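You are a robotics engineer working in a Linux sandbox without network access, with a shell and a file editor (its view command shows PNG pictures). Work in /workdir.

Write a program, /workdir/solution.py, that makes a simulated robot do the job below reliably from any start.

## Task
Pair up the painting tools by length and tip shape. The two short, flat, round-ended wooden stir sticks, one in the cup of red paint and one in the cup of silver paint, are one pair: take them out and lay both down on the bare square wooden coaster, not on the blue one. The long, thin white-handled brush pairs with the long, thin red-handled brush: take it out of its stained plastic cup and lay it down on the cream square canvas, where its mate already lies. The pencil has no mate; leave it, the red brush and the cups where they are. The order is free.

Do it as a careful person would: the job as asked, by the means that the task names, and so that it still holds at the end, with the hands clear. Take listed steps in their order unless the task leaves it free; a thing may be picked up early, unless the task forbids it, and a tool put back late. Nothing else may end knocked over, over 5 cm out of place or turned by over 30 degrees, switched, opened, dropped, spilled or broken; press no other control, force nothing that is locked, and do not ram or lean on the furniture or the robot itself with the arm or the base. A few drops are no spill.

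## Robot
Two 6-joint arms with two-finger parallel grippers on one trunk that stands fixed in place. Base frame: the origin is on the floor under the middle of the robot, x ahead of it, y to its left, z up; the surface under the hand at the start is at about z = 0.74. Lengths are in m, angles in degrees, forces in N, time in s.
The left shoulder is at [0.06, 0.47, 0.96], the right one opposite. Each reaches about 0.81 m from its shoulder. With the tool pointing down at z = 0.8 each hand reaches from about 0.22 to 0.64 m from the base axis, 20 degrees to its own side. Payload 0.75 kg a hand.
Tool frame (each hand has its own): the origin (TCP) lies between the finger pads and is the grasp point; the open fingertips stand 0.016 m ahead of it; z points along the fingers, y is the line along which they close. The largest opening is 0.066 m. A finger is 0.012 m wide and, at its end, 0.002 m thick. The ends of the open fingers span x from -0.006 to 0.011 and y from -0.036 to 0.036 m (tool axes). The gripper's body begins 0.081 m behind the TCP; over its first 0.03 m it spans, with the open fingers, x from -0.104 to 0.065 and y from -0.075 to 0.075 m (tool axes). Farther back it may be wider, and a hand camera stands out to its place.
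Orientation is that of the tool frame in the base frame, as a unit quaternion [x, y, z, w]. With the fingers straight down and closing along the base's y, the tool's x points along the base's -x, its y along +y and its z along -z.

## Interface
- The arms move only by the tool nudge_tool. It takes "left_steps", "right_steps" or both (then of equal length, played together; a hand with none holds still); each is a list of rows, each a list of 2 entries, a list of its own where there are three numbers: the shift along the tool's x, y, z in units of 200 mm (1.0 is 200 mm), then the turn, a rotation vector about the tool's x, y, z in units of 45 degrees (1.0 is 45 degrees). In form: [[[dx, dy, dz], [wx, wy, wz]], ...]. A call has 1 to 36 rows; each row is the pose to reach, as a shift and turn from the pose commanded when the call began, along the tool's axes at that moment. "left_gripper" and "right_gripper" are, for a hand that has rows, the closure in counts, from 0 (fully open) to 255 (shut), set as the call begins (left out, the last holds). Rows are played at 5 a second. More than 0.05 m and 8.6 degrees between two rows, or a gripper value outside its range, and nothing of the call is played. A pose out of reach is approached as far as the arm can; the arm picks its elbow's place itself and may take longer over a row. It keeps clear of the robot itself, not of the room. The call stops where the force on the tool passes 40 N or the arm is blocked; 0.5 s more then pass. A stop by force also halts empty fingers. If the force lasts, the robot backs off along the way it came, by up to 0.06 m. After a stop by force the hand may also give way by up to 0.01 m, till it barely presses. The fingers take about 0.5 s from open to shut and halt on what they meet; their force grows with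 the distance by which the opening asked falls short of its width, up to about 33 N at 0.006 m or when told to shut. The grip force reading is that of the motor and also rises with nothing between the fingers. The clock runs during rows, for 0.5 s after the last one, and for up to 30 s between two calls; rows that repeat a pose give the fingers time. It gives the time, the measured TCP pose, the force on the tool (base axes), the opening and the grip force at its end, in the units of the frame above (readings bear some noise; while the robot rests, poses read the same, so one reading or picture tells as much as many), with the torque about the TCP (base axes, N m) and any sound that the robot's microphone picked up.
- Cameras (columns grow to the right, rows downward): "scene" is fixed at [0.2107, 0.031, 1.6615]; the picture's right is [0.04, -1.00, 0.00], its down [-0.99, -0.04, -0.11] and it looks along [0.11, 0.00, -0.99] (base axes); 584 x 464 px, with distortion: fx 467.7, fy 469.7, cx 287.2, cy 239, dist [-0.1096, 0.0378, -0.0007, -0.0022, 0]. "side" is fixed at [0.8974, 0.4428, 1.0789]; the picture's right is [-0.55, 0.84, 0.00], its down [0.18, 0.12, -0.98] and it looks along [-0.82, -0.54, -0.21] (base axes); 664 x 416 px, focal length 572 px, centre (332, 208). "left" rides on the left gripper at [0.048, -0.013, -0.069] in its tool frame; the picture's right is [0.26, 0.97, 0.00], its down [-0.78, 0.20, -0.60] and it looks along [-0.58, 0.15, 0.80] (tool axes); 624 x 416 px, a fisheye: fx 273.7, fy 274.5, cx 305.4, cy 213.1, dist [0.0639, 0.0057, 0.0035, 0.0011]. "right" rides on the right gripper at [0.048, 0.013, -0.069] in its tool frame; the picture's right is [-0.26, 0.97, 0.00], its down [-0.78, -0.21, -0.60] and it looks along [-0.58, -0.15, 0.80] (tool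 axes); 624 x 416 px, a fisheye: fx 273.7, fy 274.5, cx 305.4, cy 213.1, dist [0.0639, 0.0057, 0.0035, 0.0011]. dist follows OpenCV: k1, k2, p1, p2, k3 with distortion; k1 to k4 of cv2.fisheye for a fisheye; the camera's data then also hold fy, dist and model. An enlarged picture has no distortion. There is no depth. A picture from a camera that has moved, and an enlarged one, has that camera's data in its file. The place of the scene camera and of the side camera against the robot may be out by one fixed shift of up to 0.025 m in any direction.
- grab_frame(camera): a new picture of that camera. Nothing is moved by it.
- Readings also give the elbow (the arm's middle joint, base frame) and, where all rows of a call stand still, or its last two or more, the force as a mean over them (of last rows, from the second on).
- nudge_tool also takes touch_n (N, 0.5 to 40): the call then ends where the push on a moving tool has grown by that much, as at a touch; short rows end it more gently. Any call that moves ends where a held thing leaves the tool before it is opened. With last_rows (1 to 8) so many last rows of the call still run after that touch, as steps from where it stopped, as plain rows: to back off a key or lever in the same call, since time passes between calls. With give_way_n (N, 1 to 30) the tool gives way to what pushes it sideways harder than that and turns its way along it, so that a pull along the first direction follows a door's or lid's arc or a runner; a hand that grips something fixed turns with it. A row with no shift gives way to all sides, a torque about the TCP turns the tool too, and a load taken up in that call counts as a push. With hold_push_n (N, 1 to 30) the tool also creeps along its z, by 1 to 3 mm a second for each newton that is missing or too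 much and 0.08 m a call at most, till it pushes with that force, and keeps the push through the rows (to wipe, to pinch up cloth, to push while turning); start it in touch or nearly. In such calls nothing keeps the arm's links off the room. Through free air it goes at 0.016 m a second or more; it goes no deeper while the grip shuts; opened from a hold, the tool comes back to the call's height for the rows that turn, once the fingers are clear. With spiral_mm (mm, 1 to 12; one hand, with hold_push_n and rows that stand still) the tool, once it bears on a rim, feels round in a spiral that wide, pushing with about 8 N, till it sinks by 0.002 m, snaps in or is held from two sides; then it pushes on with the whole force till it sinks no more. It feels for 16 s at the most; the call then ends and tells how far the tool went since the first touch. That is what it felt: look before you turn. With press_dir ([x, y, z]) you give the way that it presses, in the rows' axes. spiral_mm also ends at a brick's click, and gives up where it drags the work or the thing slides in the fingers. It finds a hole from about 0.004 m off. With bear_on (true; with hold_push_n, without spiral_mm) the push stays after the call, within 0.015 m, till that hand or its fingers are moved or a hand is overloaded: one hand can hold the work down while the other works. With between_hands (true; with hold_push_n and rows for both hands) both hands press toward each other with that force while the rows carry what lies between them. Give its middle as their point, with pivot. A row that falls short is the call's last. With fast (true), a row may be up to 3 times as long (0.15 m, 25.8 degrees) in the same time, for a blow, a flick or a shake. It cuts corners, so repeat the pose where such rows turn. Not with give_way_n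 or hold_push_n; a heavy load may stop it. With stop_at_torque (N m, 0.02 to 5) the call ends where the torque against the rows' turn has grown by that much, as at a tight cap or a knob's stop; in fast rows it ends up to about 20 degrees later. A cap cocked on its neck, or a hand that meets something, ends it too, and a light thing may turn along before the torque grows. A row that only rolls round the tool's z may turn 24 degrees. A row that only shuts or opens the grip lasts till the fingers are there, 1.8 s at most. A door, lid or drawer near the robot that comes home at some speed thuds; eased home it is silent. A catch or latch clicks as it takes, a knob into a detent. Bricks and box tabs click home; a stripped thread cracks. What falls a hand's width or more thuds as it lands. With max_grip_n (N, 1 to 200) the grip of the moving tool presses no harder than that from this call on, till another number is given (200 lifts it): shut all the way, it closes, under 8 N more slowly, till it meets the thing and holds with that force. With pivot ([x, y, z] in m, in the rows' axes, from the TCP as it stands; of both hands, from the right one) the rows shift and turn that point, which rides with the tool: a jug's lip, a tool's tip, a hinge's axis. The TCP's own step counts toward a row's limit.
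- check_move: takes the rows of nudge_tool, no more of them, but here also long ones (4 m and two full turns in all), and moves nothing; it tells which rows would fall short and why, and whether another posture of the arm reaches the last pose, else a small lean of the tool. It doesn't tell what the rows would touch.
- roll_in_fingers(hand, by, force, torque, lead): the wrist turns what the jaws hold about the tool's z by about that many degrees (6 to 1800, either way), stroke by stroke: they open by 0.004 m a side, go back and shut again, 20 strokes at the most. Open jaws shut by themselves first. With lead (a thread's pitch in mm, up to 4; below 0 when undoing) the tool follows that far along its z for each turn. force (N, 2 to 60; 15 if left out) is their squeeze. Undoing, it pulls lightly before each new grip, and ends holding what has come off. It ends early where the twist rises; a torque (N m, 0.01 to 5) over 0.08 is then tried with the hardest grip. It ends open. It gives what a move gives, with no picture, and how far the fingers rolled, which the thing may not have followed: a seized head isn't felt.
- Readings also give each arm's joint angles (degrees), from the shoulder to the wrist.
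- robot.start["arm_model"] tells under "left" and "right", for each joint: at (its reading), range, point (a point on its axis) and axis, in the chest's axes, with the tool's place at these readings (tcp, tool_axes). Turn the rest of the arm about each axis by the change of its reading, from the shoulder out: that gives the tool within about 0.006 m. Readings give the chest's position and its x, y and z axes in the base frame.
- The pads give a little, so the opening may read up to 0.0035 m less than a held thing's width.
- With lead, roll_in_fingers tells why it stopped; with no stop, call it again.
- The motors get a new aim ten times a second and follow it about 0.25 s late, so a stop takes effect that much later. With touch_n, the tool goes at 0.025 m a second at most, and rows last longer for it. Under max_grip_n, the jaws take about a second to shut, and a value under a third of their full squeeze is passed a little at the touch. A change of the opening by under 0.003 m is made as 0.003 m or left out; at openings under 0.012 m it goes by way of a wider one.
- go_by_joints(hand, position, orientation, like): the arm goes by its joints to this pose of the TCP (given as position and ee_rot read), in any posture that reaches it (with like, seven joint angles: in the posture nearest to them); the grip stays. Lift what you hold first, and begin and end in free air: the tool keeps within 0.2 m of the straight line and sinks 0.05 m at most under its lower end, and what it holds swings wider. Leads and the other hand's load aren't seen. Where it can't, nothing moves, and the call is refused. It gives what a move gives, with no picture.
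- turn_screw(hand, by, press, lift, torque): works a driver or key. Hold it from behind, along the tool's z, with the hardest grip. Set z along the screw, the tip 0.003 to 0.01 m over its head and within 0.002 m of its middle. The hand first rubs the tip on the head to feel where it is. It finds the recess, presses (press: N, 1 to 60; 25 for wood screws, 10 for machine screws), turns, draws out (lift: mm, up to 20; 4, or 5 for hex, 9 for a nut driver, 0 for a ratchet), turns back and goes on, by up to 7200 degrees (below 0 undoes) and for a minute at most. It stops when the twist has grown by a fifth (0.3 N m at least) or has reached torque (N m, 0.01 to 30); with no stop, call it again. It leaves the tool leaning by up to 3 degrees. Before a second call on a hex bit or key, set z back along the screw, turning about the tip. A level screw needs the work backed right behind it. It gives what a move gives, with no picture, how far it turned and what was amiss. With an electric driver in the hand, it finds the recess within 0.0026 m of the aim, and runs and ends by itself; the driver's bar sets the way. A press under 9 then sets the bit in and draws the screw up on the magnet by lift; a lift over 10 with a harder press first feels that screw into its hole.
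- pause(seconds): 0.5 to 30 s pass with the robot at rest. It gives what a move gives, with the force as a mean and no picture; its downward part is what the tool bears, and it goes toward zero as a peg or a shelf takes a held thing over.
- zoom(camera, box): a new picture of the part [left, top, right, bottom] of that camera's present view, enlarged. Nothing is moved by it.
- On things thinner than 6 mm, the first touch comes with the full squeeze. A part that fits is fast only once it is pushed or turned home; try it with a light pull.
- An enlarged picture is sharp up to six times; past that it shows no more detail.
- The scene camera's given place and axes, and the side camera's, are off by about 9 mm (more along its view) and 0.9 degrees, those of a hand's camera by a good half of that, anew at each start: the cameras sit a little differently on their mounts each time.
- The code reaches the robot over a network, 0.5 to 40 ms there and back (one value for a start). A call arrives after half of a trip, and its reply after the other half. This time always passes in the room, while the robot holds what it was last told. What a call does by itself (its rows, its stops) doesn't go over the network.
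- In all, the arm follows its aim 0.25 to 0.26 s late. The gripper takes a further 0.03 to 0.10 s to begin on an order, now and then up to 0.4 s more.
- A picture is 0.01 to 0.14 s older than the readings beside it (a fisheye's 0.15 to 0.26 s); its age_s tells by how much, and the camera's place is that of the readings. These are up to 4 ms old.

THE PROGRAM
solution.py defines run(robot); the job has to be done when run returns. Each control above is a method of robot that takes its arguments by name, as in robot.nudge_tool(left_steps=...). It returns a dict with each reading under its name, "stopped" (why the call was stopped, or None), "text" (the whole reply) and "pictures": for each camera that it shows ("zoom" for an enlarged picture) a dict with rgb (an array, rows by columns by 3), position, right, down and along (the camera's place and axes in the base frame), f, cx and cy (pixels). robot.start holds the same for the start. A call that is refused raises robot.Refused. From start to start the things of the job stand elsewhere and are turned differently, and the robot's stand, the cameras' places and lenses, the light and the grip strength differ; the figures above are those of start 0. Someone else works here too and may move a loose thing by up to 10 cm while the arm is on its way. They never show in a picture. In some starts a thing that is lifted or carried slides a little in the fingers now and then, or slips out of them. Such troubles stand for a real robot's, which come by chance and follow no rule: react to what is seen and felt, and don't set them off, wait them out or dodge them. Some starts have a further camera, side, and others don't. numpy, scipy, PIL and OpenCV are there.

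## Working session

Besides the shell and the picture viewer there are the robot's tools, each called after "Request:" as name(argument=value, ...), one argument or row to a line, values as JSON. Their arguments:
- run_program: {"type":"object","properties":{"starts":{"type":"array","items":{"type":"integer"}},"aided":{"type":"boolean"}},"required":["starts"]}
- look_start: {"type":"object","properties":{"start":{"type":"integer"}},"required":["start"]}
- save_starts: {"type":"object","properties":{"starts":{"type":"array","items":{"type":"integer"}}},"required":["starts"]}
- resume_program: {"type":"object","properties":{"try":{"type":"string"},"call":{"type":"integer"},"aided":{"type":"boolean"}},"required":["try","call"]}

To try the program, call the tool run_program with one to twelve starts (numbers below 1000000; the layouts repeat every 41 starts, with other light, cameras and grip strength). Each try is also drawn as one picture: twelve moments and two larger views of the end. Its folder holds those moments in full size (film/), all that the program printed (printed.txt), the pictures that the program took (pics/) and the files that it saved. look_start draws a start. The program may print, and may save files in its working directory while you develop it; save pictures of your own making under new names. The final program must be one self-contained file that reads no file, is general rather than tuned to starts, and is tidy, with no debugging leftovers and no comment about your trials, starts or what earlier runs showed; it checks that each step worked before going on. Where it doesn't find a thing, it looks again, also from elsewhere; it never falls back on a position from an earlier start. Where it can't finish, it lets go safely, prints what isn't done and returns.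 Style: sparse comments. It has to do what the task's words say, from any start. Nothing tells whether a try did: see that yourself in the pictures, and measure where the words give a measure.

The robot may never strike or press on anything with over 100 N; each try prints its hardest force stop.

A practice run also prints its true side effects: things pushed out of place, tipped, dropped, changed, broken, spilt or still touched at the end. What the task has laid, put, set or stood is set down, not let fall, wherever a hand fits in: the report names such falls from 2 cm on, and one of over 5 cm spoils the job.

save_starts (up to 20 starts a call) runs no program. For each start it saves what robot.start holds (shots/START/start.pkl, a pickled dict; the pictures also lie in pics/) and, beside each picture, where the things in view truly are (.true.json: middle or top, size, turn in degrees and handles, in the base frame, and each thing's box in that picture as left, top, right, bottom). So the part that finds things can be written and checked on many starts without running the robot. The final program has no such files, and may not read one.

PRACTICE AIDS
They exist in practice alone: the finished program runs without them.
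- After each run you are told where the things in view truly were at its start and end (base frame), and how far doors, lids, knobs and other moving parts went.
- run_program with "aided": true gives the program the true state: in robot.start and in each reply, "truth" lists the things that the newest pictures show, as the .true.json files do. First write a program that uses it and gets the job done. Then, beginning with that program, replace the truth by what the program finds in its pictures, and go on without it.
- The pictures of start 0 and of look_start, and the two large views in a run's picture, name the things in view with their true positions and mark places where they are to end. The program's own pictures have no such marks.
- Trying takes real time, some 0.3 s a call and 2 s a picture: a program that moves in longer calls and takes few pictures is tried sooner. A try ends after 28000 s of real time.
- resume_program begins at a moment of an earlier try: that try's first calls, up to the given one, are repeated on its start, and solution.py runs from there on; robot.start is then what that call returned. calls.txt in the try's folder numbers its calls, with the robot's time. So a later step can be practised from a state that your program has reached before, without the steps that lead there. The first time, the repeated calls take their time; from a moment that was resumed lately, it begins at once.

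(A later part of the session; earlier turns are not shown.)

```bash
cd /workdir; cat dev/geom.py dev/fit.py
```

```text
"""Lays the two stir sticks on the wooden coaster and the white brush on the canvas."""
import contextlib
import copy
from collections import namedtuple
from functools import partial
from operator import itemgetter

import cv2
import numpy as np
from scipy import ndimage
from scipy.spatial import cKDTree
from scipy.spatial.transform import Rotation

UP = np.array([0.0, 0.0, 1.0])
TABLE = 0.74
OPEN = 0.066
FINGER_TIP = 0.016


def unit(v):
    v = np.asarray(v, float)
    return v / np.maximum(np.linalg.norm(v, axis=-1, keepdims=True), 1e-12)


def heading(degrees):
    a = np.radians(degrees)
    return np.stack([np.cos(a), np.sin(a), 0.0 * a], -1)


def bearing(v):
    return float(np.degrees(np.arctan2(v[1], v[0])))


def wrap(degrees, period=360.0):
    return (degrees + period / 2) % period - period / 2


def turn(vector):
    return Rotation.from_rotvec(vector).as_matrix()


def turn_vector(matrix):
    return Rotation.from_matrix(matrix).as_rotvec()


def levelling(normal):
    """The smallest turn that sets normal upright."""
    axis = np.cross(normal, UP)
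    return turn(unit(axis) * np.arctan2(np.linalg.norm(axis), normal[2]))


def lattice(xs, ys, zs):
    return np.array([(x, y, z) for x in xs for y in ys for z in zs])


def ramp(value, zero, one):
    return np.clip((value - zero) / (one - zero), 0.0, 1.0)


def tool_axes(azimuth, tilt):
    """Fingers down, the hand facing azimuth, then swung forward by tilt."""
    f, t = heading(azimuth), np.radians(tilt)
    z = f * np.sin(t) - UP * np.cos(t)
    x = -f * np.cos(t) - UP * np.sin(t)
    return np.column_stack([x, np.cross(z, x), z])


class View:
    """A picture with its camera model."""

    def __init__(self, picture):
        self.rgb = np.asarray(picture["rgb"], np.float32)
        self.h, self.w = self.rgb.shape[:2]
        self.origin = np.array(picture["position"], float)
        u, _, vt = np.linalg.svd(np.column_stack([picture[k] for k in ("right", "down", "along")]))
        self.axes = u @ vt
        self.f = np.array([picture["f"], picture.get("fy", picture["f"])], float)
        self.c = np.array([picture["cx"], picture["cy"]], float)
        self.fisheye = picture.get("model") == "fisheye"
        self.dist = None if picture.get("dist") is None else np.array(picture["dist"], float)

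    def project(self, points):
        q = (np.asarray(points, float) - self.origin) @ self.axes
        k = self.dist
        if self.fisheye:
            r = np.maximum(np.hypot(q[..., 0], q[..., 1]), 1e-9)
            a = np.arctan2(r, q[..., 2])
            s = np.minimum(a * a, 3.0)
            xy = q[..., :2] * (a * (1 + s * (k[0] + s * (k[1] + s * (k[2] + s * k[3])))) / r)[..., None]
        else:
            xy = q[..., :2] / np.maximum(q[..., 2:], 1e-4)
            if k is not None:
                x, y = xy[..., 0], xy[..., 1]
                s = np.minimum(x * x + y * y, 2.0)
                g = 1 + s * (k[0] + s * (k[1] + s * k[4]))
                xy = np.stack([x * g + 2 * k[2] * x * y + k[3] * (s + 2 * x * x),
                               y * g + k[2] * (s + 2 * y * y) + 2 * k[3] * x * y], -1)
        return xy * self.f + self.c

    def at_height(self, point, z):
        """Where the line of sight through point meets the level z."""
        return self.origin + (point - self.origin) * (z - self.origin[2]) / (point[2] - self.origin[2])

    def inside(self, pixels, margin=1.0):
        x, y = pixels[..., 0], pixels[..., 1]
        return (x >= margin) & (y >= margin) & (x <= self.w - 1 - margin) & (y <= self.h - 1 - margin)


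def sample(image, pixels):
    shape = pixels.shape[:-1]
    flat = np.clip(pixels.reshape(-1, 2), -1e4, 1e4).astype(np.float32)
    count = len(flat)
    flat = np.resize(flat, (-(-count // 512), 512, 2))
    out = cv2.remap(image, flat, None, cv2.INTER_LINEAR, borderMode=cv2.BORDER_REPLICATE)
    return out.reshape((-1,) + image.shape[2:])[:count].reshape(shape + image.shape[2:])


class Reach:
    """Closed-form joint angles of one arm, elbow up."""

    def __init__(self, model, chest):
        points = np.array(model["point"], float) + chest
        self.shoulder = points[1]
        upper, fore = points[3] - points[1], points[5] - points[3]
        self.upper, self.fore = np.linalg.norm(upper), np.linalg.norm(fore)
        self.span = self.upper + self.fore - 0.004
        self.hand = np.linalg.norm(np.array(model["tcp"]) + chest - points[5])
        self.crank = model["at"][3] - np.degrees(np.arccos(unit(upper) @ unit(fore)))
        self.limits = np.array(model["range"], float)[[1, 3, 4, 5, 6]]

    def solve(self, p, axes):
        """Gives the joint angles from the shoulder's pitch on, the elbow and the wrist."""
        wrist = p - self.hand * axes[:, 2]
        w = wrist - self.shoulder
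        cosine = (w @ w - self.upper ** 2 - self.fore ** 2) / (2 * self.upper * self.fore)
        bend = np.arccos(np.clip(cosine, -1, 1))
        a1 = np.arctan2(np.hypot(w[0], w[1]), w[2]) - np.arctan2(
            self.fore * np.sin(bend), self.upper + self.fore * np.cos(bend))
        out = unit([w[0], w[1], 0.0])
        side = np.array([-out[1], out[0], 0.0])
        along = out * np.sin(a1 + bend) + UP * np.cos(a1 + bend)
        under = out * np.cos(a1 + bend) - UP * np.sin(a1 + bend)
        z = axes[:, 2]
        twist = np.arctan2(z @ side, z @ under)
        hinge = side * np.cos(twist) - under * np.sin(twist)
        angles = np.degrees([a1, bend, twist, np.arccos(np.clip(z @ along, -1, 1)),
                             np.arctan2(hinge @ axes[:, 0], hinge @ axes[:, 1])])
        angles += [-self.crank, self.crank, 0, 0, 0]
        return angles, self.shoulder + self.upper * (out * np.sin(a1) + UP * np.cos(a1)), wrist

    def margin(self, q, wrist):
        """Degrees left to the nearest joint limit or straight wrist; 1.5 mm of reach count as one."""
        room = np.minimum(q - self.limits[:, 0], self.limits[:, 1] - q)
        return min(room[0] * 2, *room[1:], q[3] - 4, 1 + (self.span - np.linalg.norm(wrist - self.shoulder)) / 0.0015)

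    def ease(self, p, axes):
        """Draws a pose in toward the shoulder, at its height, until it is within reach."""
        w = p - self.hand * axes[:, 2] - self.shoulder
        excess = np.hypot(w[0], w[1]) - np.sqrt(max(self.span ** 2 - w[2] ** 2, 0.01))
        return p - unit(w * [1, 1, 0]) * max(excess, 0.0), axes

    def split(self, p, axes):
        """Orientation as a swing from straight down and a heading counted from the arm's plane."""
        z = axes[:, 2]
        swing = np.cross(-UP, z)
        swing = unit(swing) * np.arctan2(np.linalg.norm(swing), -z[2])
        facing = bearing(-(turn(-swing) @ axes)[:, 0])
        plane = bearing(p - self.hand * z - self.shoulder)
        return swing, plane + wrap(facing - plane)

    def path(self, p0, axes0, p1, axes1, step=0.03, angle=7.0):
        s0, h0 = self.split(p0, axes0)
        s1, h1 = self.split(p1, axes1)
        if np.linalg.norm(turn_vector(axes0.T @ axes1)) < 0.3:
            h1 = h0 + wrap(h1 - h0)
        swept = abs(h1 - h0) + np.degrees(np.linalg.norm(s1 - s0))
        n = int(max(1, np.ceil(np.linalg.norm(p1 - p0) / step), np.ceil(swept / angle)))
        return [(p0 + (p1 - p0) * t, turn(s0 + (s1 - s0) * t) @ tool_axes(h0 + (h1 - h0) * t, 0))
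                for t in np.arange(1, n + 1) / n]


def balanced(rgb):
    """Colours relative to the white table cover."""
    pixels = rgb[::3, ::3].reshape(-1, 3)
    dim = pixels.min(1)
    bright = pixels[dim >= 0.75 * np.percentile(dim, 93)]
    return (rgb / np.maximum(np.median(bright, 0), 1.0)).astype(np.float32)


def tints(image):
    """Brightness, red over green and green over blue."""
    total = image.sum(-1) / 3 + 0.05
    return image.mean(-1), (image[..., 0] - image[..., 1]) / total, (image[..., 1] - image[..., 2]) / total


def wooden(image):
    light, red, yellow = tints(image)
    tan = (ramp(red + yellow, 0.12, 0.22) * ramp(yellow - 0.35 * red, 0.0, 0.06)
           * ramp(red - 0.15 * yellow, -0.02, 0.03) * ramp(light, 0.12, 0.22))
    overexposed = ramp(image[..., 0], 0.95, 0.99) * ramp(yellow, 0.04, 0.1)
    return np.maximum(tan, overexposed)


def reddish(image):
    light, red, yellow = tints(image)
    return ramp(red - np.abs(yellow), 0.15, 0.45) * ramp(light, 0.04, 0.1)


def neutral(image):
    _, red, yellow = tints(image)
    return ramp(np.abs(red) + np.abs(yellow), 0.26, 0.14)


def pale(image):
    return neutral(image) * ramp(image.mean(-1), 0.45, 0.65)


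def grey(image):
    return neutral(image) * ramp(image.mean(-1), 0.92, 0.8) * ramp(image.mean(-1), 0.12, 0.22)


def dark(image):
    return ramp(image.max(-1), 0.7, 0.4)


def sooty(image):
    return dark(image) * (1 - reddish(image))


def purple(image):
    _, red, yellow = tints(image)
    return ramp(np.minimum(red, -yellow), 0.0, 0.08) * (1 - reddish(image))


def grain_of(gx, gy, faint):
    """Edge directions as doubled angles, with strong and weak edges counting alike."""
    xx, yy, xy = (gx ** 2).sum(2), (gy ** 2).sum(2), (gx * gy).sum(2)
    return np.dstack([xx - yy, 2 * xy]) / (xx + yy + faint ** 2)[..., None]


def grain_along(tangents):
    return np.stack([tangents[..., 1] ** 2 - tangents[..., 0] ** 2, -2 * tangents[..., 0] * tangents[..., 1]], -1)


class Edges:
    """The edges of a view, and outlines fitted to them."""

    def __init__(self, view, hidden=None, faint=0.022):
        self.view, self.faint = view, faint
        self.sharp = balanced(view.rgb)
        self.image = cv2.GaussianBlur(self.sharp, (0, 0), 1.0)
        self.hidden = np.zeros((view.h, view.w), np.float32) if hidden is None else hidden.astype(np.float32)
        self.gx = cv2.Sobel(self.image, cv2.CV_32F, 1, 0) / 8
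        self.gy = cv2.Sobel(self.image, cv2.CV_32F, 0, 1) / 8
        self.grain = grain_of(self.gx, self.gy, faint) * (1 - self.hidden)[..., None]

    def trace(self, points, tangents):
        p = self.view.project(points)
        return p, unit(self.view.project(points + 2e-4 * tangents) - p)

    def open_at(self, p):
        return self.view.inside(p, 3) & (sample(self.hidden, p) < 0.05)

    def shows(self, colour, points):
        """How much of what is seen at these points has this colour."""
        p = self.view.project(points)
        return share(np.where(self.open_at(p), colour(sample(self.image, p)), np.nan))

    def scan(self, shape, seeds, anchor, radius, keep=5, step=3):
        """Slides each seed across the picture. Gives the best seeds with their shifts."""
        view = self.view
        scale = view.f[0] / ((anchor - view.origin) @ view.axes[:, 2])
        n = int(np.clip(radius * scale, step, 240) / step)
        pad = 2 * n * step + step
        grain = np.pad(cv2.GaussianBlur(self.grain, (0, 0), step * 0.8), ((pad, pad), (pad, pad), (0, 0)))
        scores = np.zeros((len(seeds), 2 * n + 1, 2 * n + 1), np.float32)
        for score, x in zip(scores, seeds):
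            points, tangents, weights = shape(x, view.origin)
            p, t = self.trace(points, tangents)
            near = view.inside(p, -n * step)
            for (u, v), (a, b) in zip(np.rint(p[near]).astype(int) + pad, (grain_along(t) * weights[:, None])[near]):
                patch = grain[v - n * step:v + n * step + 1:step, u - n * step:u + n * step + 1:step]
                score += patch[..., 0] * a + patch[..., 1] * b
        best, which = scores.max(0), scores.argmax(0)
        rows, cols = np.nonzero(best == ndimage.maximum_filter(best, 5))
        return [(np.array(seeds[which[rows[k], cols[k]]], float),
                 view.axes[:, :2] @ [cols[k] - n, rows[k] - n] * step / scale)
                for k in np.argsort(-best[rows, cols])[:keep]]

    def rank(self, points, tangents, weights):
        """Scores many placements of one outline at once."""
        p, t = self.trace(points, tangents)
        match = (sample(cv2.GaussianBlur(self.grain, (0, 0), 2.5), p) * grain_along(t)).sum(-1)
        return (match * self.view.inside(p)) @ weights

    def nearest(self, p, t, radius):
        normal = np.column_stack([-t[:, 1], t[:, 0]])
        offsets = np.arange(-radius - 0.5, radius + 0.6, 0.5)
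        line = p[:, None] + normal[:, None] * offsets[:, None]
        slope = sum(sample(self.gx, line + k * t[:, None]) * normal[:, None, :1]
                    + sample(self.gy, line + k * t[:, None]) * normal[:, None, 1:] for k in (-2.0, 0.0, 2.0)) / 3
        size = np.linalg.norm(slope, axis=2)
        before, here, after = size[:, :-2], size[:, 1:-1], size[:, 2:]
        merit = (here >= before) * (here > after) * here / (here + 2 * self.faint)
        i, k = np.arange(len(p)), (merit * np.exp(-0.6 * (offsets[1:-1] / radius) ** 2)).argmax(1)
        fine = 0.25 * (before[i, k] - after[i, k]) / np.minimum(before[i, k] - 2 * here[i, k] + after[i, k], -1e-9)
        return normal, offsets[1:-1][k] + np.clip(fine, -0.5, 0.5), ramp(merit[i, k], 0.12, 0.4)

    def refine(self, shape, x, spread, radii=(9, 6, 4, 3, 2.5, 2.5)):
        """Gives the fitted parameters, a score and how well each point lies on an edge (nan if hidden)."""
        x, eye = np.array(x, float), self.view.origin
        for radius in radii:
            points, tangents, weights = shape(x, eye)
            p, t = self.trace(points, tangents)
            normal, offset, trust = self.nearest(p, t, radius)
            trust = trust * weights * self.open_at(p)
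            jacobian = np.column_stack([((self.view.project(shape(x + d, eye)[0]) - p) * normal).sum(1) / 0.01
                                        for d in np.diag(spread * 0.01)])
            move, soft = np.zeros(len(x)), max(0.8, radius / 3.5)
            for k in range(4):
                miss = offset - jacobian @ move
                w = trust / (1 + (miss / soft) ** 2 * (k > 0)) / (2.0 * soft) ** 2
                move = np.linalg.solve(jacobian.T @ (w[:, None] * jacobian) + np.eye(len(x)),
                                       jacobian.T @ (w * offset) - x / spread)
            x = x + move * spread
        points, tangents, weights = shape(x, eye)
        p, t = self.trace(points, tangents)
        _, offset, trust = self.nearest(p, t, 3.0)
        support = np.where(self.open_at(p), trust * np.exp(-0.5 * (offset / 1.5) ** 2), np.nan)
        return x, float(np.nansum(support * weights) - 0.5 * np.sum((x / spread) ** 2)), support


def share(support):
    seen = np.isfinite(support)
    return float(support[seen].mean()) if seen.sum() >= 4 else 0.0


Surface = namedtuple("Surface", "name side top colour")
COASTER = Surface("wooden coaster", 0.095, TABLE + 0.006, wooden)
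CANVAS = Surface("canvas", 0.2, TABLE + 0.036, pale)

Cup = namedtuple("Cup", "radius height bead")
PAPER_CUP, PLASTIC_CUP = Cup(0.028, 0.055, 0.001), Cup(0.027, 0.06, 0.001)


class Stick:
    """The build of a tool, measured from its clean end, and how it leans in a cup."""

    flat, length, half_thick = True, 0.114, 0.001
    profile = ([0.0, 0.114], [0.00475, 0.00475])
    cup, tilt, middle, in_view = PAPER_CUP, 36.0, (0.0175, 0.051), 0.058
    grip, spacing, goal = 0.02, 0.026, COASTER
    clean, marked = np.linspace(0.004, 0.05, 12), np.linspace(0.08, 0.108, 12)

    def __init__(self, name, handle, mark, paint):
        self.name, self.handle, self.mark, self.paint = name, handle, mark, paint

    def outline(self, tip, axes, eye, length):
        """axes: x from the clean end toward the other, y across, z out of the upper face."""
        ends = [(tip, -1.0)] + ([(tip + axes[:, 0] * self.length, 1.0)] if length >= self.length and self.flat else [])
        s = np.linspace(0.005, min(length, self.length - 0.005), int(length / 0.0025))
        half, wide = np.interp(s, *self.profile)[:, None], self.profile[1][0]
        spine = tip + s[:, None] * axes[:, 0]
        across = axes[:, 1] if self.flat else unit(np.cross(eye - tip, axes[:, 0]))
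        points = [spine + across * half, spine - across * half]
        tangents = [np.tile(axes[:, 0], (2 * len(s), 1))]
        outward = [np.tile(across, (len(s), 1)), np.tile(-across, (len(s), 1))]
        a = np.radians(np.linspace(-66, 66, 7))[:, None]
        for end, sign in ends:
            out, deep = (sign * axes[:, 0], 0.0045) if self.flat else (unit(np.cross(eye - tip, across)), wide)
            points.append(end - sign * axes[:, 0] * deep + out * deep * np.cos(a) + across * wide * np.sin(a))
            tangents.append(unit(across * wide * np.cos(a) - out * deep * np.sin(a)))
            outward.append(out * wide * np.cos(a) + across * deep * np.sin(a))
        points, outward = np.vstack(points), np.vstack(outward)
        if self.flat:
            sight = unit(eye - points)
            lean = -(sight * unit(outward)).sum(1) * np.sign(sight @ axes[:, 2])
            points = points + np.clip(lean * 30, -1, 1)[:, None] * self.half_thick * axes[:, 2]
        return points, np.vstack(tangents), np.r_[np.ones(2 * len(s)), np.full(len(points) - 2 * len(s), 2.0)]


class Brush(Stick):
    flat, length, half_thick = False, 0.16, 0.004
    profile = ([0.0, 0.01, 0.03, 0.05, 0.07, 0.09, 0.094, 0.148, 0.16],
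               [0.0024, 0.0029, 0.0035, 0.0039, 0.004, 0.004, 0.0038, 0.0033, 0.001])
    cup, tilt, middle, in_view = PLASTIC_CUP, 30.0, (0.0253, 0.074), 0.116
    grip, spacing, goal = 0.05, 0.042, CANVAS
    clean, marked = np.linspace(0.008, 0.08, 12), np.linspace(0.096, 0.114, 8)


TOOLS = (Brush("white brush", pale, dark, purple),
         Stick("silver stir stick", wooden, grey, sooty),
         Stick("red stir stick", wooden, reddish, reddish))


class Rod:
    """Where a tool is: its clean end, its axes and the middle of its cup's rim, if it stands in one."""

    def __init__(self, tool, tip, axes, rim=None, upright=np.eye(3)):
        self.tool, self.tip, self.axes, self.rim, self.upright = tool, tip, axes, rim, upright
        self.standing = rim is not None
        self.middle = self.at(tool.length / 2)

    @staticmethod
    def through(tool, middle, azimuth, slope, rim=None):
        axes = turn(UP * np.radians(azimuth)) @ turn([0.0, np.radians(slope), 0.0])
        return Rod(tool, middle - axes[:, 0] * tool.length / 2, axes, rim)

    @staticmethod
    def leaning(tool, place, azimuth):
        foot = np.r_[place[:2], TABLE]
        middle = foot - heading(azimuth) * tool.middle[0] + UP * tool.middle[1]
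        return Rod.through(tool, middle, azimuth, 90 - tool.tilt, foot + UP * tool.cup.height)

    def at(self, distance):
        return self.tip + np.multiply.outer(distance, self.axes[:, 0])

    def spine(self):
        return self.at(np.linspace(0, self.tool.length, 17))

    def extent(self):
        if not self.standing:
            return self.spine()
        return np.vstack([self.tip, self.rim + heading(np.arange(0, 360, 45)) * self.tool.cup.radius])

    def moved(self, x):
        pivot, spin = self.rim if self.standing else self.middle, turn(x[3:6])
        return Rod(self.tool, pivot + x[:3] + spin @ (self.tip - pivot), spin @ self.axes @ turn([x[6], 0.0, 0.0]),
                   pivot + x[:3] if self.standing else None, spin @ self.upright)

    def shape(self, x, eye):
        rod, tool = self.moved(x), self.tool
        points, tangents, weights = tool.outline(rod.tip, rod.axes, eye, tool.in_view if rod.standing else tool.length)
        if rod.standing:
            ring, along, ones = rim_outline(rod.rim + x[7:10], rod.upright, tool.cup, x[10:12], eye)
            return np.vstack([points, ring]), np.vstack([tangents, along]), np.r_[weights, ones / 2]
        return points, tangents, weights

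    def likeness(self, edges):
        """How well the colours along it suit the tool."""
        clean = edges.shows(self.tool.handle, self.at(self.tool.clean))
        if self.standing and self.tool.flat:
            return clean
        return min(clean, edges.shows(self.tool.mark, self.at(self.tool.marked)))


RIM_POINTS = 72


def rim_outline(centre, axes, cup, oval, eye):
    a = np.linspace(0, 2 * np.pi, RIM_POINTS // 2, endpoint=False)[:, None]
    ring = centre + (axes[:, 0] * np.cos(a) + axes[:, 1] * np.sin(a)) * (
        cup.radius + oval[0] * np.cos(2 * a) + oval[1] * np.sin(2 * a))
    along = axes[:, 1] * np.cos(a) - axes[:, 0] * np.sin(a)
    out = unit(np.cross(along, eye - ring)) * cup.bead
    return np.vstack([ring + out, ring - out]), np.vstack([along, along]), np.ones(RIM_POINTS)


def locate_rod(edges, rod, spread, angles):
    """Fits a tool, with its cup's rim, near where it is expected. Gives it and the support for the fit."""
    eye, tool, angles = edges.view.origin, rod.tool, np.radians(np.broadcast_to(angles, 3))
    radius = 2.2 * spread[0] + 0.1 * angles[0]
    spread = np.r_[spread, angles, 0.12 if tool.flat else 1e-3]
    starts = []
    if rod.standing:
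        spread = np.r_[spread, [0.0015] * 3, 0.001, 0.001]
        points, tangents, weights = tool.outline(rod.tip, rod.axes, eye, tool.in_view)
        spins = np.random.default_rng(0).normal(0, 1.3, (4000, 3)) * angles
        spins[:, 2] = wrap(spins[:, 2], 2 * np.pi)
        turns = Rotation.from_rotvec(spins).as_matrix().transpose(0, 2, 1)

        def rim(x, _):
            return rim_outline(rod.rim + x[:3], rod.upright, tool.cup, x[3:], eye)

        seeds = [np.r_[unit(rod.rim - eye) * d, 0, 0] for d in np.linspace(-0.7, 0.7, 7) * radius]
        for x, shift in edges.scan(rim, seeds, rod.rim, radius, keep=4):
            x[:3] += shift
            x = edges.refine(rim, x, np.r_[spread[:3] + 0.05 * angles[0], 0.001, 0.001], (6, 4, 3))[0]
            scores = edges.rank(rod.rim + x[:3] + (points - rod.rim) @ turns, tangents @ turns, weights)
            for k in np.argsort(0.3 * ((spins / angles) ** 2).sum(1) - scores)[:2]:
                starts.append(np.r_[x[:3], spins[k], np.zeros(4), turn(-2 * UP * spins[k, 2])[:2, :2] @ x[3:]])
    else:
        seeds = [np.r_[unit(rod.middle - eye) * d * spread[2], rod.axes[:, 1] * b * angles[0] + UP * a * angles[2], 0]
                 for d in (-1.5, 0.0, 1.5) for a in np.linspace(-2, 2, 9) for b in (-1.2, 0.0, 1.2)]
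        for x, shift in edges.scan(rod.shape, seeds, rod.middle, radius, keep=8):
            x[:3] += shift
            starts.append(x)
    fits = [edges.refine(rod.shape, x, spread) for x in starts]
    x, _, support = max(fits, key=lambda fit: fit[1] + 20 * rod.moved(fit[0]).likeness(edges))
    LOG('  rod', tool.name, x[:3] * 1e3, np.degrees(x[3:7]), share(support[:-RIM_POINTS] if rod.standing else support), share(support[-RIM_POINTS:]) if rod.standing else '', 'like', rod.moved(x).likeness(edges))
    if rod.standing:
        return rod.moved(x), min(share(support[:-RIM_POINTS]), 1.6 * share(support[-RIM_POINTS:]))
    LOG('    ends', np.round([share(support[-14:-7]), share(support[-7:])], 2))
    return rod.moved(x), min(share(support), share(support[-14:]) if tool.flat else 1.0)


class Square:
    """The coaster or the canvas, by the middle of its top."""

    def __init__(self, surface, centre, axes, marks=None):
        self.surface, self.centre, self.axes, self.marks = surface, centre, axes, marks or {}

    def place(self, local):
        return self.centre + local @ self.axes.T

    def local(self, points):
        return (points - self.centre) @ self.axes

    def covers(self, points, border=0.0):
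        return np.abs(self.local(points)[..., :2]).max(-1) < self.surface.side / 2 + border

    def spread(self, part, count=7):
        steps = np.linspace(-0.5, 0.5, count) * part * self.surface.side
        return self.place(lattice(steps, steps, (0.0,)))

    def moved(self, x):
        return Square(self.surface, self.centre + x[:3], turn(x[3:6]) @ self.axes, self.marks)

    def sides(self):
        outward = np.repeat(heading(np.arange(0, 360, 90)), 20, 0) @ self.axes.T
        tangents = np.cross(self.axes[:, 2], outward)
        steps = np.tile(np.linspace(-0.46, 0.46, 20), 4)[:, None]
        return self.centre + (outward / 2 + tangents * steps) * self.surface.side, tangents, outward

    def shape(self, x, eye):
        square = self.moved(x)
        points, tangents, outward = square.sides()
        facing = ((eye - self.centre) * outward).sum(1) > self.surface.side / 2
        drop = facing[:, None] * (self.surface.top - TABLE) * square.axes[:, 2]
        return points - drop, tangents, np.ones(len(points))


def finger_mask(view, p, axes, gap):
    section = [(0.005, 0.002, FINGER_TIP), (0.013, 0.011, -0.014), (0.021, 0.028, -0.042)]
    mask = np.zeros((view.h, view.w), np.uint8)
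    for side in (-1, 1):
        hull = np.vstack([lattice((-x, x), side * (gap / 2 + np.array([0.0, y])), (z,)) for x, y, z in section])
        pixels = np.clip(view.project(p + hull @ axes.T), -5e3, 5e3)
        cv2.fillConvexPoly(mask, cv2.convexHull(np.rint(pixels).astype(np.int32)), 1)
    return cv2.dilate(mask, np.ones((11, 11), np.uint8))


def fingertip_outline():
    points, tangents, y = [], [], OPEN / 2
    lines = (((0.005, y, FINGER_TIP), (-0.005, y, FINGER_TIP), 0.2, 5),
             ((0.005, y + 0.0008, FINGER_TIP), (0.0123, y + 0.01, -0.014), 0.05, 10),
             ((-0.005, y, FINGER_TIP), (-0.013, y + 0.0015, -0.014), 0.05, 10))
    for side in (-1, 1):
        for a, b, first, count in lines:
            a, b = np.multiply(a, (1, side, 1)), np.multiply(b, (1, side, 1))
            points += [a + (b - a) * t for t in np.linspace(first, 0.8, count)]
            tangents += [unit(b - a)] * count
    return np.array(points), np.array(tangents)


def fit_mount(view, p, axes):
    """How a hand camera lies against its stated place, seen from the open fingers: a shift and a turn in tool axes."""
    points, tangents = fingertip_outline()
    eye = axes.T @ (view.origin - p)

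    def shape(x, _):
        spin = turn(x[3:6])
        return p + ((points - eye - x[:3]) @ spin + eye) @ axes.T, tangents @ spin @ axes.T, np.ones(len(points))

    edges = Edges(view, faint=0.1)
    seeds = [np.r_[axes.T @ view.axes[:, 2] * d, np.zeros(3)] for d in np.arange(-0.021, 0.022, 0.003)]
    fits = []
    for x, shift in edges.scan(shape, seeds, p + axes[:, 2] * FINGER_TIP, 0.014, step=2):
        x[:3] -= axes.T @ shift
        fits.append(edges.refine(shape, x, np.repeat([0.006, 0.007], 3), (5, 4, 3, 2.5, 2.5)))
    x, _, support = max(fits, key=itemgetter(1))
    return x, min(share(half) for half in np.split(support, 2))
```

```bash
cd /workdir; cat dev/find.py
```

```text
class Overhead:
    """A view redrawn as from straight above, true for things at the height of centre."""

    def __init__(self, edges, centre, reach, cell=0.0025):
        n = np.ceil(np.broadcast_to(reach, 2) / cell).astype(int)
        fine = np.dstack(np.mgrid[-2 * n[0]:2 * n[0] + 2, -2 * n[1]:2 * n[1] + 2, 0:1][..., 0])
        points = centre + (fine - [0.5, 0.5, 0.0]) * cell / 2
        pixels = edges.view.project(points)
        size = (2 * n[1] + 1, 2 * n[0] + 1)
        self.cell, self.points = cell, cv2.resize(points, size, interpolation=cv2.INTER_AREA)
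        self.image = cv2.resize(sample(edges.sharp, pixels), size, interpolation=cv2.INTER_AREA)
        self.seen = cv2.erode(edges.open_at(pixels)[::2, ::2].astype(np.float32), np.ones((3, 3), np.uint8))
        gx, gy = (cv2.Sobel(self.image, cv2.CV_32F, *order) / 8 for order in ((0, 1), (1, 0)))
        self.grain = cv2.GaussianBlur(grain_of(gx, gy, 0.025) * self.seen[..., None], (0, 0), 0.8)

    def mean(self, field, offsets, weights=1.0):
        """For each cell, the mean of field at these offsets from it."""
        cells = np.rint(offsets[:, :2] / self.cell).astype(int)
        n = np.abs(cells).max()
        kernel = np.zeros((2 * n + 1, 2 * n + 1), np.float32)
        np.add.at(kernel, tuple((cells + n).T), weights / len(cells))
        return cv2.filter2D((field * self.seen).astype(np.float32), -1, kernel, borderType=cv2.BORDER_CONSTANT)

    def edged(self, offsets, tangents):
        return sum(self.mean(self.grain[..., k], offsets, grain_along(tangents)[:, k]) for k in (0, 1))

    def peaks(self, score, azimuths, keep, apart):
        """The best places for a pattern, as (score, place, azimuth)."""
        best, which = np.full(self.seen.shape, -np.inf), np.zeros(self.seen.shape)
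        for azimuth in azimuths:
            scores = score(azimuth)
            which[scores > best] = azimuth
            best = np.maximum(best, scores)
        rows, cols = np.nonzero(best == ndimage.maximum_filter(best, 2 * int(apart / self.cell) + 1))
        return [(best[rows[k], cols[k]], self.points[rows[k], cols[k]], which[rows[k], cols[k]])
                for k in np.argsort(-best[rows, cols])[:keep]]


WORK_MIDDLE, WORK_REACH = np.array([0.5, 0.0, 0.0]), (0.33, 0.62)


def workspace(frame, z):
    return Overhead(frame, WORK_MIDDLE + UP * z, WORK_REACH)


def guess_squares(top, surface, azimuths, keep=3):
    colour = surface.colour(top.image)
    brush = cv2.dilate(reddish(top.image), np.ones((5, 5), np.uint8))

    def score(azimuth):
        square = Square(surface, np.zeros(3), turn(UP * np.radians(azimuth)))
        points, tangents, outward = square.sides()
        inner = top.mean(colour, square.spread(0.86, 15))
        if surface is COASTER:
            return top.edged(points, tangents) + 0.6 * inner - 0.4 * top.mean(colour, points + outward * 0.009)
        return top.edged(points, tangents) + 0.4 * inner + 0.2 * ramp(top.mean(brush, square.spread(0.9, 21)), 0, 0.02)

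    return [(value, Square(surface, place, turn(UP * np.radians(azimuth))))
            for value, place, azimuth in top.peaks(score, azimuths, keep, 0.03)]


def fit_square(edges, square, spread, angle):
    """Gives the fitted square, and the support for each of its sides (0 where hidden)."""
    spread = np.r_[spread, np.radians([angle, angle, 5.0])]
    depths = [np.r_[unit(square.centre - edges.view.origin) * d * spread[2], np.zeros(3)] for d in (0.0, -1.0, 1.0)]
    x, _, support = max((edges.refine(square.shape, x, spread, (22, 14, 9, 6, 4, 3, 2.5)) for x in depths),
                        key=itemgetter(1))
    sides = np.array([share(side) for side in np.split(support, 4)])
    LOG('  square', square.surface.name, square.centre, x[:3] * 1e3, np.degrees(x[3:]), sides, edges.shows(square.surface.colour, square.moved(x).spread(0.8)))
    return square.moved(x), sides


def find_square(camera, frame, surface):
    """Gives the square and a close-up of it in which it lies at its true height, or None."""
    best, found = 2.5, None
    for value, guess in guess_squares(workspace(frame, surface.top), surface, np.arange(0, 90, 3.0)):
        LOG('  guess', surface.name, value, guess.centre)
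        if value < 0.5 or best > 3.1:
            break
        edges = camera.close_up(guess.spread(1.0, 2), 0.035)
        square, sides = fit_square(edges, guess, [0.008, 0.008, 0.015], camera.doubt)
        quality = sides.sum() + 2 * min(sides.min(), 0.25)
        if quality > best and edges.shows(surface.colour, square.spread(0.8)) > 0.6:
            best, found = quality, (square, edges)
    if not found:
        return None
    square, edges = found
    centre, level = edges.view.at_height(square.centre, surface.top), levelling(square.axes[:, 2])
    edges.view.origin = centre + level @ (edges.view.origin - square.centre)
    edges.view.axes = level @ edges.view.axes
    square = Square(surface, centre, level @ square.axes)
    if surface is CANVAS:
        square.marks = find_marks(edges, square)
    return square, edges


def refind_coaster(camera, coaster):
    """The coaster as a hand camera sees it from just above, levelled about the hand. Also gives that turn."""
    frame, p = camera.frame(), camera.hand.p
    azimuths, fits = bearing(coaster.axes[:, 0]) + np.arange(-44, 46, 4.0), []
    for height in (-0.009, 0.0, 0.009, 0.018):
        for _, guess in guess_squares(Overhead(frame, coaster.centre + UP * height, 0.14, 0.002), COASTER, azimuths, 2):
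            fitted, sides = fit_square(frame, guess, [0.008, 0.008, 0.008], camera.doubt)
            if np.sort(sides)[1] > 0.4 and sides.sum() > 2.0 and frame.shows(wooden, fitted.spread(0.8)) > 0.5:
                fits.append((sides.sum() - 20 * abs(fitted.centre[2] - coaster.centre[2]), fitted))
    if not fits:
        return None, None
    fitted = max(fits, key=itemgetter(0))[1]
    level = levelling(fitted.axes[:, 2])
    return Square(COASTER, p + level @ (fitted.centre - p), level @ fitted.axes, coaster.marks), level


def find_marks(edges, canvas):
    """The red and the black parts of the brush that lies on the canvas, in the canvas's axes."""
    top = Overhead(edges, canvas.centre + UP * 0.004, 0.14, 0.002)
    over = (top.seen > 0) & canvas.covers(top.points, -0.008)
    return {colour: canvas.local(top.points[over & (colour(top.image) > 0.6)]) for colour in (reddish, sooty)}


def refind_canvas(camera, canvas):
    """From just above, the canvas's pale edges hardly show, so it is placed by the brush on it."""
    top = Overhead(camera.frame(), canvas.centre + UP * 0.004, 0.17, 0.002)
    matched = seen = 0.0
    for colour, local in canvas.marks.items():
        if len(local):
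            field = cv2.dilate(colour(top.image), np.ones((3, 3), np.uint8))
            matched = matched + top.mean(field - 0.7 * ndimage.uniform_filter(field, 15), local @ canvas.axes.T)
            seen = seen + top.mean(top.seen, local @ canvas.axes.T)
    distance = np.linalg.norm(top.points - canvas.centre, axis=2)
    cell = np.unravel_index(np.argmax(matched - 3.0 * distance), distance.shape)
    LOG('  marks', top.points[cell] - canvas.centre, matched[cell], seen[cell])
    if matched[cell] < max(0.15, 0.25 * seen[cell]):
        return None, None
    return Square(CANVAS, top.points[cell] - UP * 0.004, canvas.axes, canvas.marks), np.eye(3)


def find_cups(frame):
    """Round rims of a cup's size, each with how much it shows of every tool's paint."""
    top = workspace(frame, TABLE + PAPER_CUP.height)
    radial = heading(np.arange(0, 360, 5.0))
    rims = top.edged(np.vstack([radial * 0.024, radial * 0.027]), np.tile(np.cross(UP, radial), (2, 1)))
    cups = []
    for value, place, _ in top.peaks(lambda _: rims, (0,), 10, 0.04):
        inside = place + np.vstack([radial * 0.008, radial * 0.016])
        if value > 0.22:
            cups.append((value, place, {tool: frame.shows(tool.paint, inside) for tool in TOOLS}))
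    LOG('  cups', [(round(float(v), 2), p[:2].round(3).tolist(), np.round(list(c.values()), 1).tolist()) for v, p, c in cups])
    return cups


def find_standing(camera, cups, tool):
    likely = [(value + np.sqrt(paints[tool]), place) for value, place, paints in cups
              if paints[tool] > 0.25 or (value > 0.45 and max(paints.values()) < 0.7)]
    for _, place in sorted(likely, key=lambda cup: -cup[0])[:3]:
        tips = np.array([Rod.leaning(tool, place, azimuth).tip for azimuth in range(0, 360, 45)])
        edges = camera.close_up(np.vstack([tips, place]), 0.012)
        rod, support = locate_rod(edges, Rod.leaning(tool, place, 0.0), [0.006, 0.006, 0.02],
                                  (camera.doubt + 1.0, camera.doubt + 1.0, 150.0))
        inside = rod.rim + heading(np.arange(0, 360, 10)) * 0.013
        if support > 0.5 and rod.likeness(edges) > 0.5 and (not tool.flat or edges.shows(tool.paint, inside) > 0.3):
            return Rod.leaning(tool, edges.view.at_height(rod.rim, TABLE + tool.cup.height), bearing(rod.axes[:, 0]))
    return None


def guess_lying(top, tool, keep):
    handle, mark = tool.handle(top.image), tool.mark(top.image)

    def score(azimuth):
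        rod = Rod.through(tool, np.zeros(3), azimuth, 0.0)
        points, tangents, _ = tool.outline(rod.tip, rod.axes, UP, tool.length)
        marked, side = rod.at(tool.marked), rod.axes[:, 1] * 0.0095
        contrast = top.mean(mark, np.vstack([marked, marked + side, marked - side]),
                            np.repeat([3.0, -1.5, -1.5], len(marked)))
        return (top.edged(points, tangents) + 0.5 * contrast) * (0.2 + 0.8 * top.mean(handle, rod.at(tool.clean)))

    return [(value, Rod.through(tool, place, azimuth, 0.0))
            for value, place, azimuth in top.peaks(score, np.arange(0, 360, 5.0), keep, 0.012)]


def confirm_lying(edges, guess, spread, angles):
    rod, support = locate_rod(edges, guess, spread, angles)
    return rod if support > 0.45 and rod.likeness(edges) > 0.5 else None


def find_laid(square, edges, tool):
    """The tool lying on or against the square of this close-up, or None."""
    top = Overhead(edges, square.centre + UP * tool.half_thick, square.surface.side / 2 + 0.07, 0.0015)
    for value, guess in guess_lying(top, tool, 3):
        LOG('  laid?', tool.name, value, guess.middle)
        rod = value > 0.25 and confirm_lying(edges, guess, [0.003, 0.003, 0.002], (1.0, 1.0, 2.0))
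        if rod:
            return rod
    return None


def find_lying(camera, frame, tool, squares):
    for value, guess in guess_lying(workspace(frame, TABLE + 0.005), tool, 5):
        LOG('  lying?', tool.name, value, guess.middle)
        if value < 0.2:
            break
        edges = camera.close_up(guess.extent(), 0.03)
        rod = confirm_lying(edges, guess, [0.005, 0.005, 0.025], (4.0, 4.0, 3.0))
        if rod:
            floor = max([TABLE] + [square.surface.top for square in squares
                                   if square.covers(edges.view.at_height(rod.middle, square.surface.top), 0.01)])
            return Rod.through(tool, edges.view.at_height(rod.middle, floor + tool.half_thick),
                               bearing(rod.axes[:, 0]), 0.0)
    return None


def find_clutter(frame):
    """Points where something other than the bare table shows: all of them, and those of bulky things."""
    top = workspace(frame, TABLE + 0.02)
    busy = ((pale(top.image) < 0.4) & (top.seen > 0)).astype(np.uint8)
    disc = cv2.getStructuringElement(cv2.MORPH_ELLIPSE, (9, 9))
    bulky = cv2.morphologyEx(cv2.morphologyEx(busy, cv2.MORPH_CLOSE, np.ones((3, 3), np.uint8)), cv2.MORPH_OPEN, disc)
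    return top.points[(busy > 0) | (top.seen == 0)], top.points[bulky > 0]


class Camera:
    """The fixed camera, shifted to agree with what the hands have measured."""

    doubt = 1.0

    def __init__(self, robot, name):
        self.robot, self.name = robot, name
        self.lens = View(robot.start["pictures"][name])
        self.shift = np.zeros(3)

    def stated(self):
        return copy.copy(self.lens)

    def corrected(self, view):
        view.origin = view.origin + self.shift
        return view

    def hidden(self, view):
        return None

    def edges(self, picture):
        view = self.corrected(View(picture))
        return Edges(view, self.hidden(view))

    def frame(self):
        return self.edges(self.robot.grab_frame(camera=self.name)["pictures"][self.name])

    def close_up(self, points, border):
        """An enlarged picture round these points."""
        view = self.corrected(self.stated())
        pixels = view.project(np.vstack([points + sign * border * view.axes[:, k] for sign in (-1, 1) for k in (0, 1)]))
        low, high, size = pixels.min(0), pixels.max(0), np.array([view.w, view.h])
        half = np.clip((high - low).max() / 2, view.w / 12, 190)
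        middle = np.clip((low + high) / 2, half, size - half)
        box = [int(v) for v in np.r_[middle - half, middle + half]]
        return self.edges(self.robot.zoom(camera=self.name, box=box)["pictures"]["zoom"])


class HandCamera(Camera):
    """A hand's camera, placed where the fingers show it to be."""

    doubt = 4.0

    def __init__(self, robot, hand):
        super().__init__(robot, hand.name)
        self.hand, self.mount, self.certainty = hand, np.zeros(6), 0.0
        self.seat = hand.axes.T @ (self.lens.origin - hand.p), hand.axes.T @ self.lens.axes

    def stated(self):
        view = copy.copy(self.lens)
        view.origin, view.axes = self.hand.p + self.hand.axes @ self.seat[0], self.hand.axes @ self.seat[1]
        return view

    def corrected(self, view):
        view.origin = view.origin + self.hand.axes @ self.mount[:3]
        view.axes = turn(self.hand.axes @ self.mount[3:]) @ view.axes
        return view

    def hidden(self, view):
        return finger_mask(view, self.hand.p, self.hand.axes, self.hand.gap)

    def calibrate(self):
        if self.certainty < 0.8 and self.hand.gap > OPEN - 0.002:
            view = View(self.robot.grab_frame(camera=self.name)["pictures"][self.name])
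            mount, certainty = fit_mount(view, self.hand.p, self.hand.axes)
            LOG('  mount', mount[:3] * 1e3, certainty)
            if certainty > max(self.certainty, 0.55):
                self.mount, self.certainty = mount, certainty
```

```bash
cd /workdir; cat dev/plan.py
```

```text
class Layout:
    """What one survey of the table has found."""

    def __init__(self):
        self.squares, self.rods, self.cups = {}, {}, []
        self.busy = self.bulky = np.zeros((0, 3))

    def shift(self, by):
        self.squares = {surface: square.moved(np.r_[by, 0, 0, 0]) for surface, square in self.squares.items()}
        self.rods = {tool: rod.moved(np.r_[by, np.zeros(4)]) for tool, rod in self.rods.items()}
        self.cups = [cup + by for cup in self.cups]
        self.busy, self.bulky = self.busy + by, self.bulky + by

    def knows(self, tool):
        return tool in self.rods and tool.goal in self.squares

    def done(self, tool):
        if not self.knows(tool) or self.rods[tool].standing:
            return False
        rod, square = self.rods[tool], self.squares[tool.goal]
        return square.covers(rod.middle, -0.012) and square.covers(rod.spine()).mean() > 0.55

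    def company(self, tool):
        """Points of what already lies where this tool is to go."""
        square = self.squares[tool.goal]
        points = [square.place(local[::4]) for local in square.marks.values()]
        points += [rod.spine() for other, rod in self.rods.items()
                   if other is not tool and not rod.standing and square.covers(rod.spine(), 0.01).any()]
        return np.vstack(points + [np.zeros((0, 3))])


class Terrain:
    """Heights of what stands on the table, widened for safety. Unknown things may be low or tall."""

    CELL, CORNER, CELLS = 0.005, np.array([-0.2, -0.9]), (260, 360)

    def __init__(self, layout, without):
        known = [lattice(np.arange(-0.2, 0.17, 0.01), np.arange(-0.9, 0.9, 0.01), (0.835,))]
        known += [square.spread(1.0, 30) for square in layout.squares.values()]
        known += [rod.spine() + UP * tool.half_thick for tool, rod in layout.rods.items() if tool is not without]
        known += [np.r_[cup[:2], TABLE + PLASTIC_CUP.height] + heading(np.arange(0, 360, 15)) * radius
                  for cup in layout.cups for radius in (0.01, 0.028)]
        unknown = layout.bulky
        for square in layout.squares.values():
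            unknown = unknown[~square.covers(unknown, 0.012)]
        for cup in layout.cups:
            unknown = unknown[np.linalg.norm(unknown[:, :2] - cup[:2], axis=1) > 0.05]
        self.low, self.tall = (self.heights(np.vstack(known + [unknown * [1, 1, 0] + UP * (TABLE + height)]))
                               for height in (0.036, 0.1))

    def cells(self, points):
        cells = np.rint((points[:, :2] - self.CORNER) / self.CELL).astype(int)
        return tuple(np.clip(cells, 0, np.array(self.CELLS) - 1).T)

    def heights(self, points):
        grid = np.full(self.CELLS, TABLE, np.float32)
        np.maximum.at(grid, self.cells(points), points[:, 2])
        for k in range(7):
            kernel = cv2.getStructuringElement(cv2.MORPH_RECT if k % 2 else cv2.MORPH_CROSS, (3, 3))
            grid = np.maximum(grid, cv2.dilate(grid, kernel) - (0.0 if k < 3 else 0.015))
        return grid

    def room(self, points, tall=False):
        return float((points[:, 2] - (self.tall if tall else self.low)[self.cells(points)]).min())


HAND_BODY = np.vstack([
    lattice((-0.02, 0.02), (-0.03, 0.0, 0.03), (-0.045,)),
    lattice((-0.03, 0.03), np.linspace(-0.075, 0.075, 7), (-0.081, -0.111)),
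    lattice((-0.104, -0.08, -0.055), (-0.03, 0.0, 0.03), (-0.081, -0.14)),
    lattice((0.045, 0.065), (-0.025, 0.0, 0.025), (-0.064, -0.085, -0.111)),
    lattice((-0.045, 0.045), (-0.04, 0.0, 0.04), (-0.15, -0.2))])
FINGER_ENDS = lattice((-0.005, 0.005), (-0.008, 0.008), (FINGER_TIP,))
NARROW, LOOSE = 0.028, 0.017
HOVER = 0.035
STAND_OFF = 0.085


class Hold:
    """How a tool sits in the fingers: gripped so far from its clean end, at this angle to them and this far out.

    With a skew, the fingers come down askew to a lying tool and turn it as they close.
    """

    def __init__(self, tool, station, angle, depth, skew=0.0):
        self.tool, self.station, self.angle, self.depth, self.skew = tool, station, angle, depth, skew
        a = np.radians(angle)
        along, across = np.array([-np.sin(a), 0.0, np.cos(a)]), np.array([0.0, np.sign(angle), 0.0])
        self.axes = np.column_stack([along, across, np.cross(along, across)])
        self.tip = np.array([0.0, 0.0, depth]) - along * station

    @staticmethod
    def of(rod, p, axes):
        tip, along = axes.T @ (rod.tip - p), axes.T @ rod.axes[:, 0]
        station = -tip[0] / along[0]
        return Hold(rod.tool, station, np.degrees(np.arctan2(-along[0], along[2])), tip[2] + station * along[2])

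    def hand_for(self, rod, skew=0.0):
        axes = turn(UP * np.radians(skew)) @ rod.axes @ self.axes.T
        return rod.at(self.station) - axes[:, 2] * self.depth, axes

    def taking(self, rod):
        return self.hand_for(rod, self.skew)

    def rod_in(self, p, axes):
        return Rod(self.tool, p + axes @ self.tip, axes @ self.axes)

    def laying(self, spot, azimuth, dip):
        """The hand's pose with the fingertips and the tool's far end on the surface and its middle over spot."""
        slope, lever = 0.0, max(self.tool.length - self.station, 0.06)
        for _ in range(3):
            rod = Rod.through(self.tool, spot, azimuth, slope + dip)
            p, axes = self.hand_for(rod)
            lift = spot[2] - (p + FINGER_ENDS @ axes.T)[:, 2].min()
            slope = np.degrees(np.clip((rod.at(self.station)[2] + lift - spot[2] - self.tool.half_thick) / lever, 0, 0.3))
        return p + UP * lift, axes


def strain(reach, terrain, poses):
    """How awkward these poses are for an arm; inf if one is out of reach or touches something."""
    margin, points = np.inf, []
    for p, axes in poses:
        angles, elbow, wrist = reach.solve(p, axes)
        margin = min(margin, reach.margin(angles, wrist))
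        if margin < 1:
            return np.inf
        points += [p + HAND_BODY @ axes.T, wrist + np.linspace(0, 0.8, 7)[:, None] * (elbow - wrist) - UP * 0.045]
    points = np.vstack(points)
    room = terrain.room(points)
    if room < 0.004:
        return np.inf
    return (3 * ramp(margin, 26, 2) ** 2 + 8 * ramp(margin, 9, 1) ** 2 + 4 * ramp(room, 0.045, 0) ** 2
            + 0.6 * ramp(terrain.room(points, tall=True), 0.0, -0.02))


def way_out(rod):
    """The shift that takes a tool out of its cup, or off what it lies on."""
    if not rod.standing:
        return UP * 0.03
    direction = UP * 1.3 - rod.axes[:, 0]
    return direction * (rod.rim[2] + 0.024 - rod.at(rod.tool.length)[2]) / direction[2]


def holds(rod):
    """The holds that suit a tool, as lists of (cost, hold) that differ only in their skew."""
    tool = rod.tool
    if rod.standing:
        return [[(((angle - 60) / 25) ** 2 + 2.0 * (sign < 0), Hold(tool, tool.grip, sign * angle, 0.004))]
                for angle in range(30, 76, 4) for sign in (1, -1)]
    stations = zip(np.array([0.12, 0.22, 0.35, 0.5, 0.68, 0.85]) * tool.length, (0.8, 0.2, 0.0, 0.2, 2.0, 3.0))
    return [[(cost + (lean / 22) ** 2 + 0.3 * (sign < 0) + (skew / 20) ** 2,
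              Hold(tool, station, sign * (90 - lean), FINGER_TIP - tool.half_thick, skew))
             for skew in (0, 15, -15, 30, -30, 45, -45)]
            for station, cost in stations for lean in (0, 12, 24, 34, 42, -12, -24, -34, -42) for sign in (1, -1)]


def effort(hand, terrain, rod, hold):
    p, axes = hold.taking(rod)
    cost = strain(hand.reach, terrain, [(p, axes), (p - axes[:, 2] * STAND_OFF, axes), (p + way_out(rod), axes)])
    if rod.standing or np.isinf(cost):
        return cost
    fingers = p + lattice((-0.012, 0.012), (-0.016, 0.016), (-0.005,)) @ axes.T
    swept = min(terrain.room(hold.rod_in(p, axes).spine()) - terrain.room(rod.spine()), 0.0)
    return cost + 9 * ramp(terrain.room(fingers), 0.012, -0.035) + 4 * ramp(swept, 0.0, -0.02)


def grips(hands, terrain, rod):
    """The ways to take a tool, easiest first, as (cost, hand, hold)."""
    options = [min(((cost + effort(hand, terrain, rod, hold), hand, hold) for cost, hold in alike), key=itemgetter(0))
               for alike in holds(rod) for hand in hands]
    return sorted((option for option in options if np.isfinite(option[0])), key=itemgetter(0))[:50]


def lanes(tool, square, company, first_of_two):
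    """The places for a tool on a square, best first, as (cost, spot, azimuth)."""
    half, azimuths = square.surface.side / 2, bearing(square.axes[:, 0]) + np.arange(5, 360, 10)
    offsets = np.array([-0.5, 0.5]) * tool.spacing if first_of_two else np.linspace(-0.68, 0.68, 25) * half
    if len(company) > 2:
        along = np.linalg.svd(company[:, :2] - company[:, :2].mean(0), full_matrices=False)[2][0]
        azimuths = bearing(along) + np.arange(0, 360, 10)
    needed = tool.spacing * np.linspace(1.2, 0.6, 17).clip(max=1.0)[:, None]
    places = []
    for azimuth in azimuths:
        for offset in offsets:
            spot = square.centre + heading(azimuth + 90) * offset
            spine = Rod.through(tool, spot, azimuth, 0.0).spine()
            gap = (np.linalg.norm(spine[:, None, :2] - company[:, :2], axis=2) / needed).min(initial=1.0)
            places.append((1.5 * (offset / half) ** 2 + 6 * ramp(abs(offset) / half, 0.35, 0.7) ** 2
                           + 2 * (1 - square.covers(spine).mean()) + 9 * ramp(gap, 1.0, 0.3) ** 1.5, spot, azimuth))
    return sorted(places, key=itemgetter(0))


Plan = namedtuple("Plan", "cost hand hold spot azimuth dip")


def best_plan(terrain, options, places, afterwards=lambda spot, azimuth: 0.0):
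    """Pairs a grip with a place. With a dip, the tool's far end lands first and it turns in the fingers."""
    best = Plan(np.inf, *[None] * 5)
    for place_cost, spot, azimuth in places:
        later = None
        for grip_cost, hand, hold in options:
            for dip in (0.0, 8.0, 16.0):
                cost = place_cost + grip_cost + dip / 6
                if cost + (later or 0.0) >= best.cost:
                    break
                p, axes = hold.laying(spot, azimuth, dip)
                cost += strain(hand.reach, terrain, [(p, axes), (p + UP * HOVER, axes)])
                if cost < best.cost:
                    later = afterwards(spot, azimuth) if later is None else later
                    if cost + later < best.cost:
                        best = Plan(cost + later, hand, hold, spot, azimuth, dip)
    return best if best.hand else None
```

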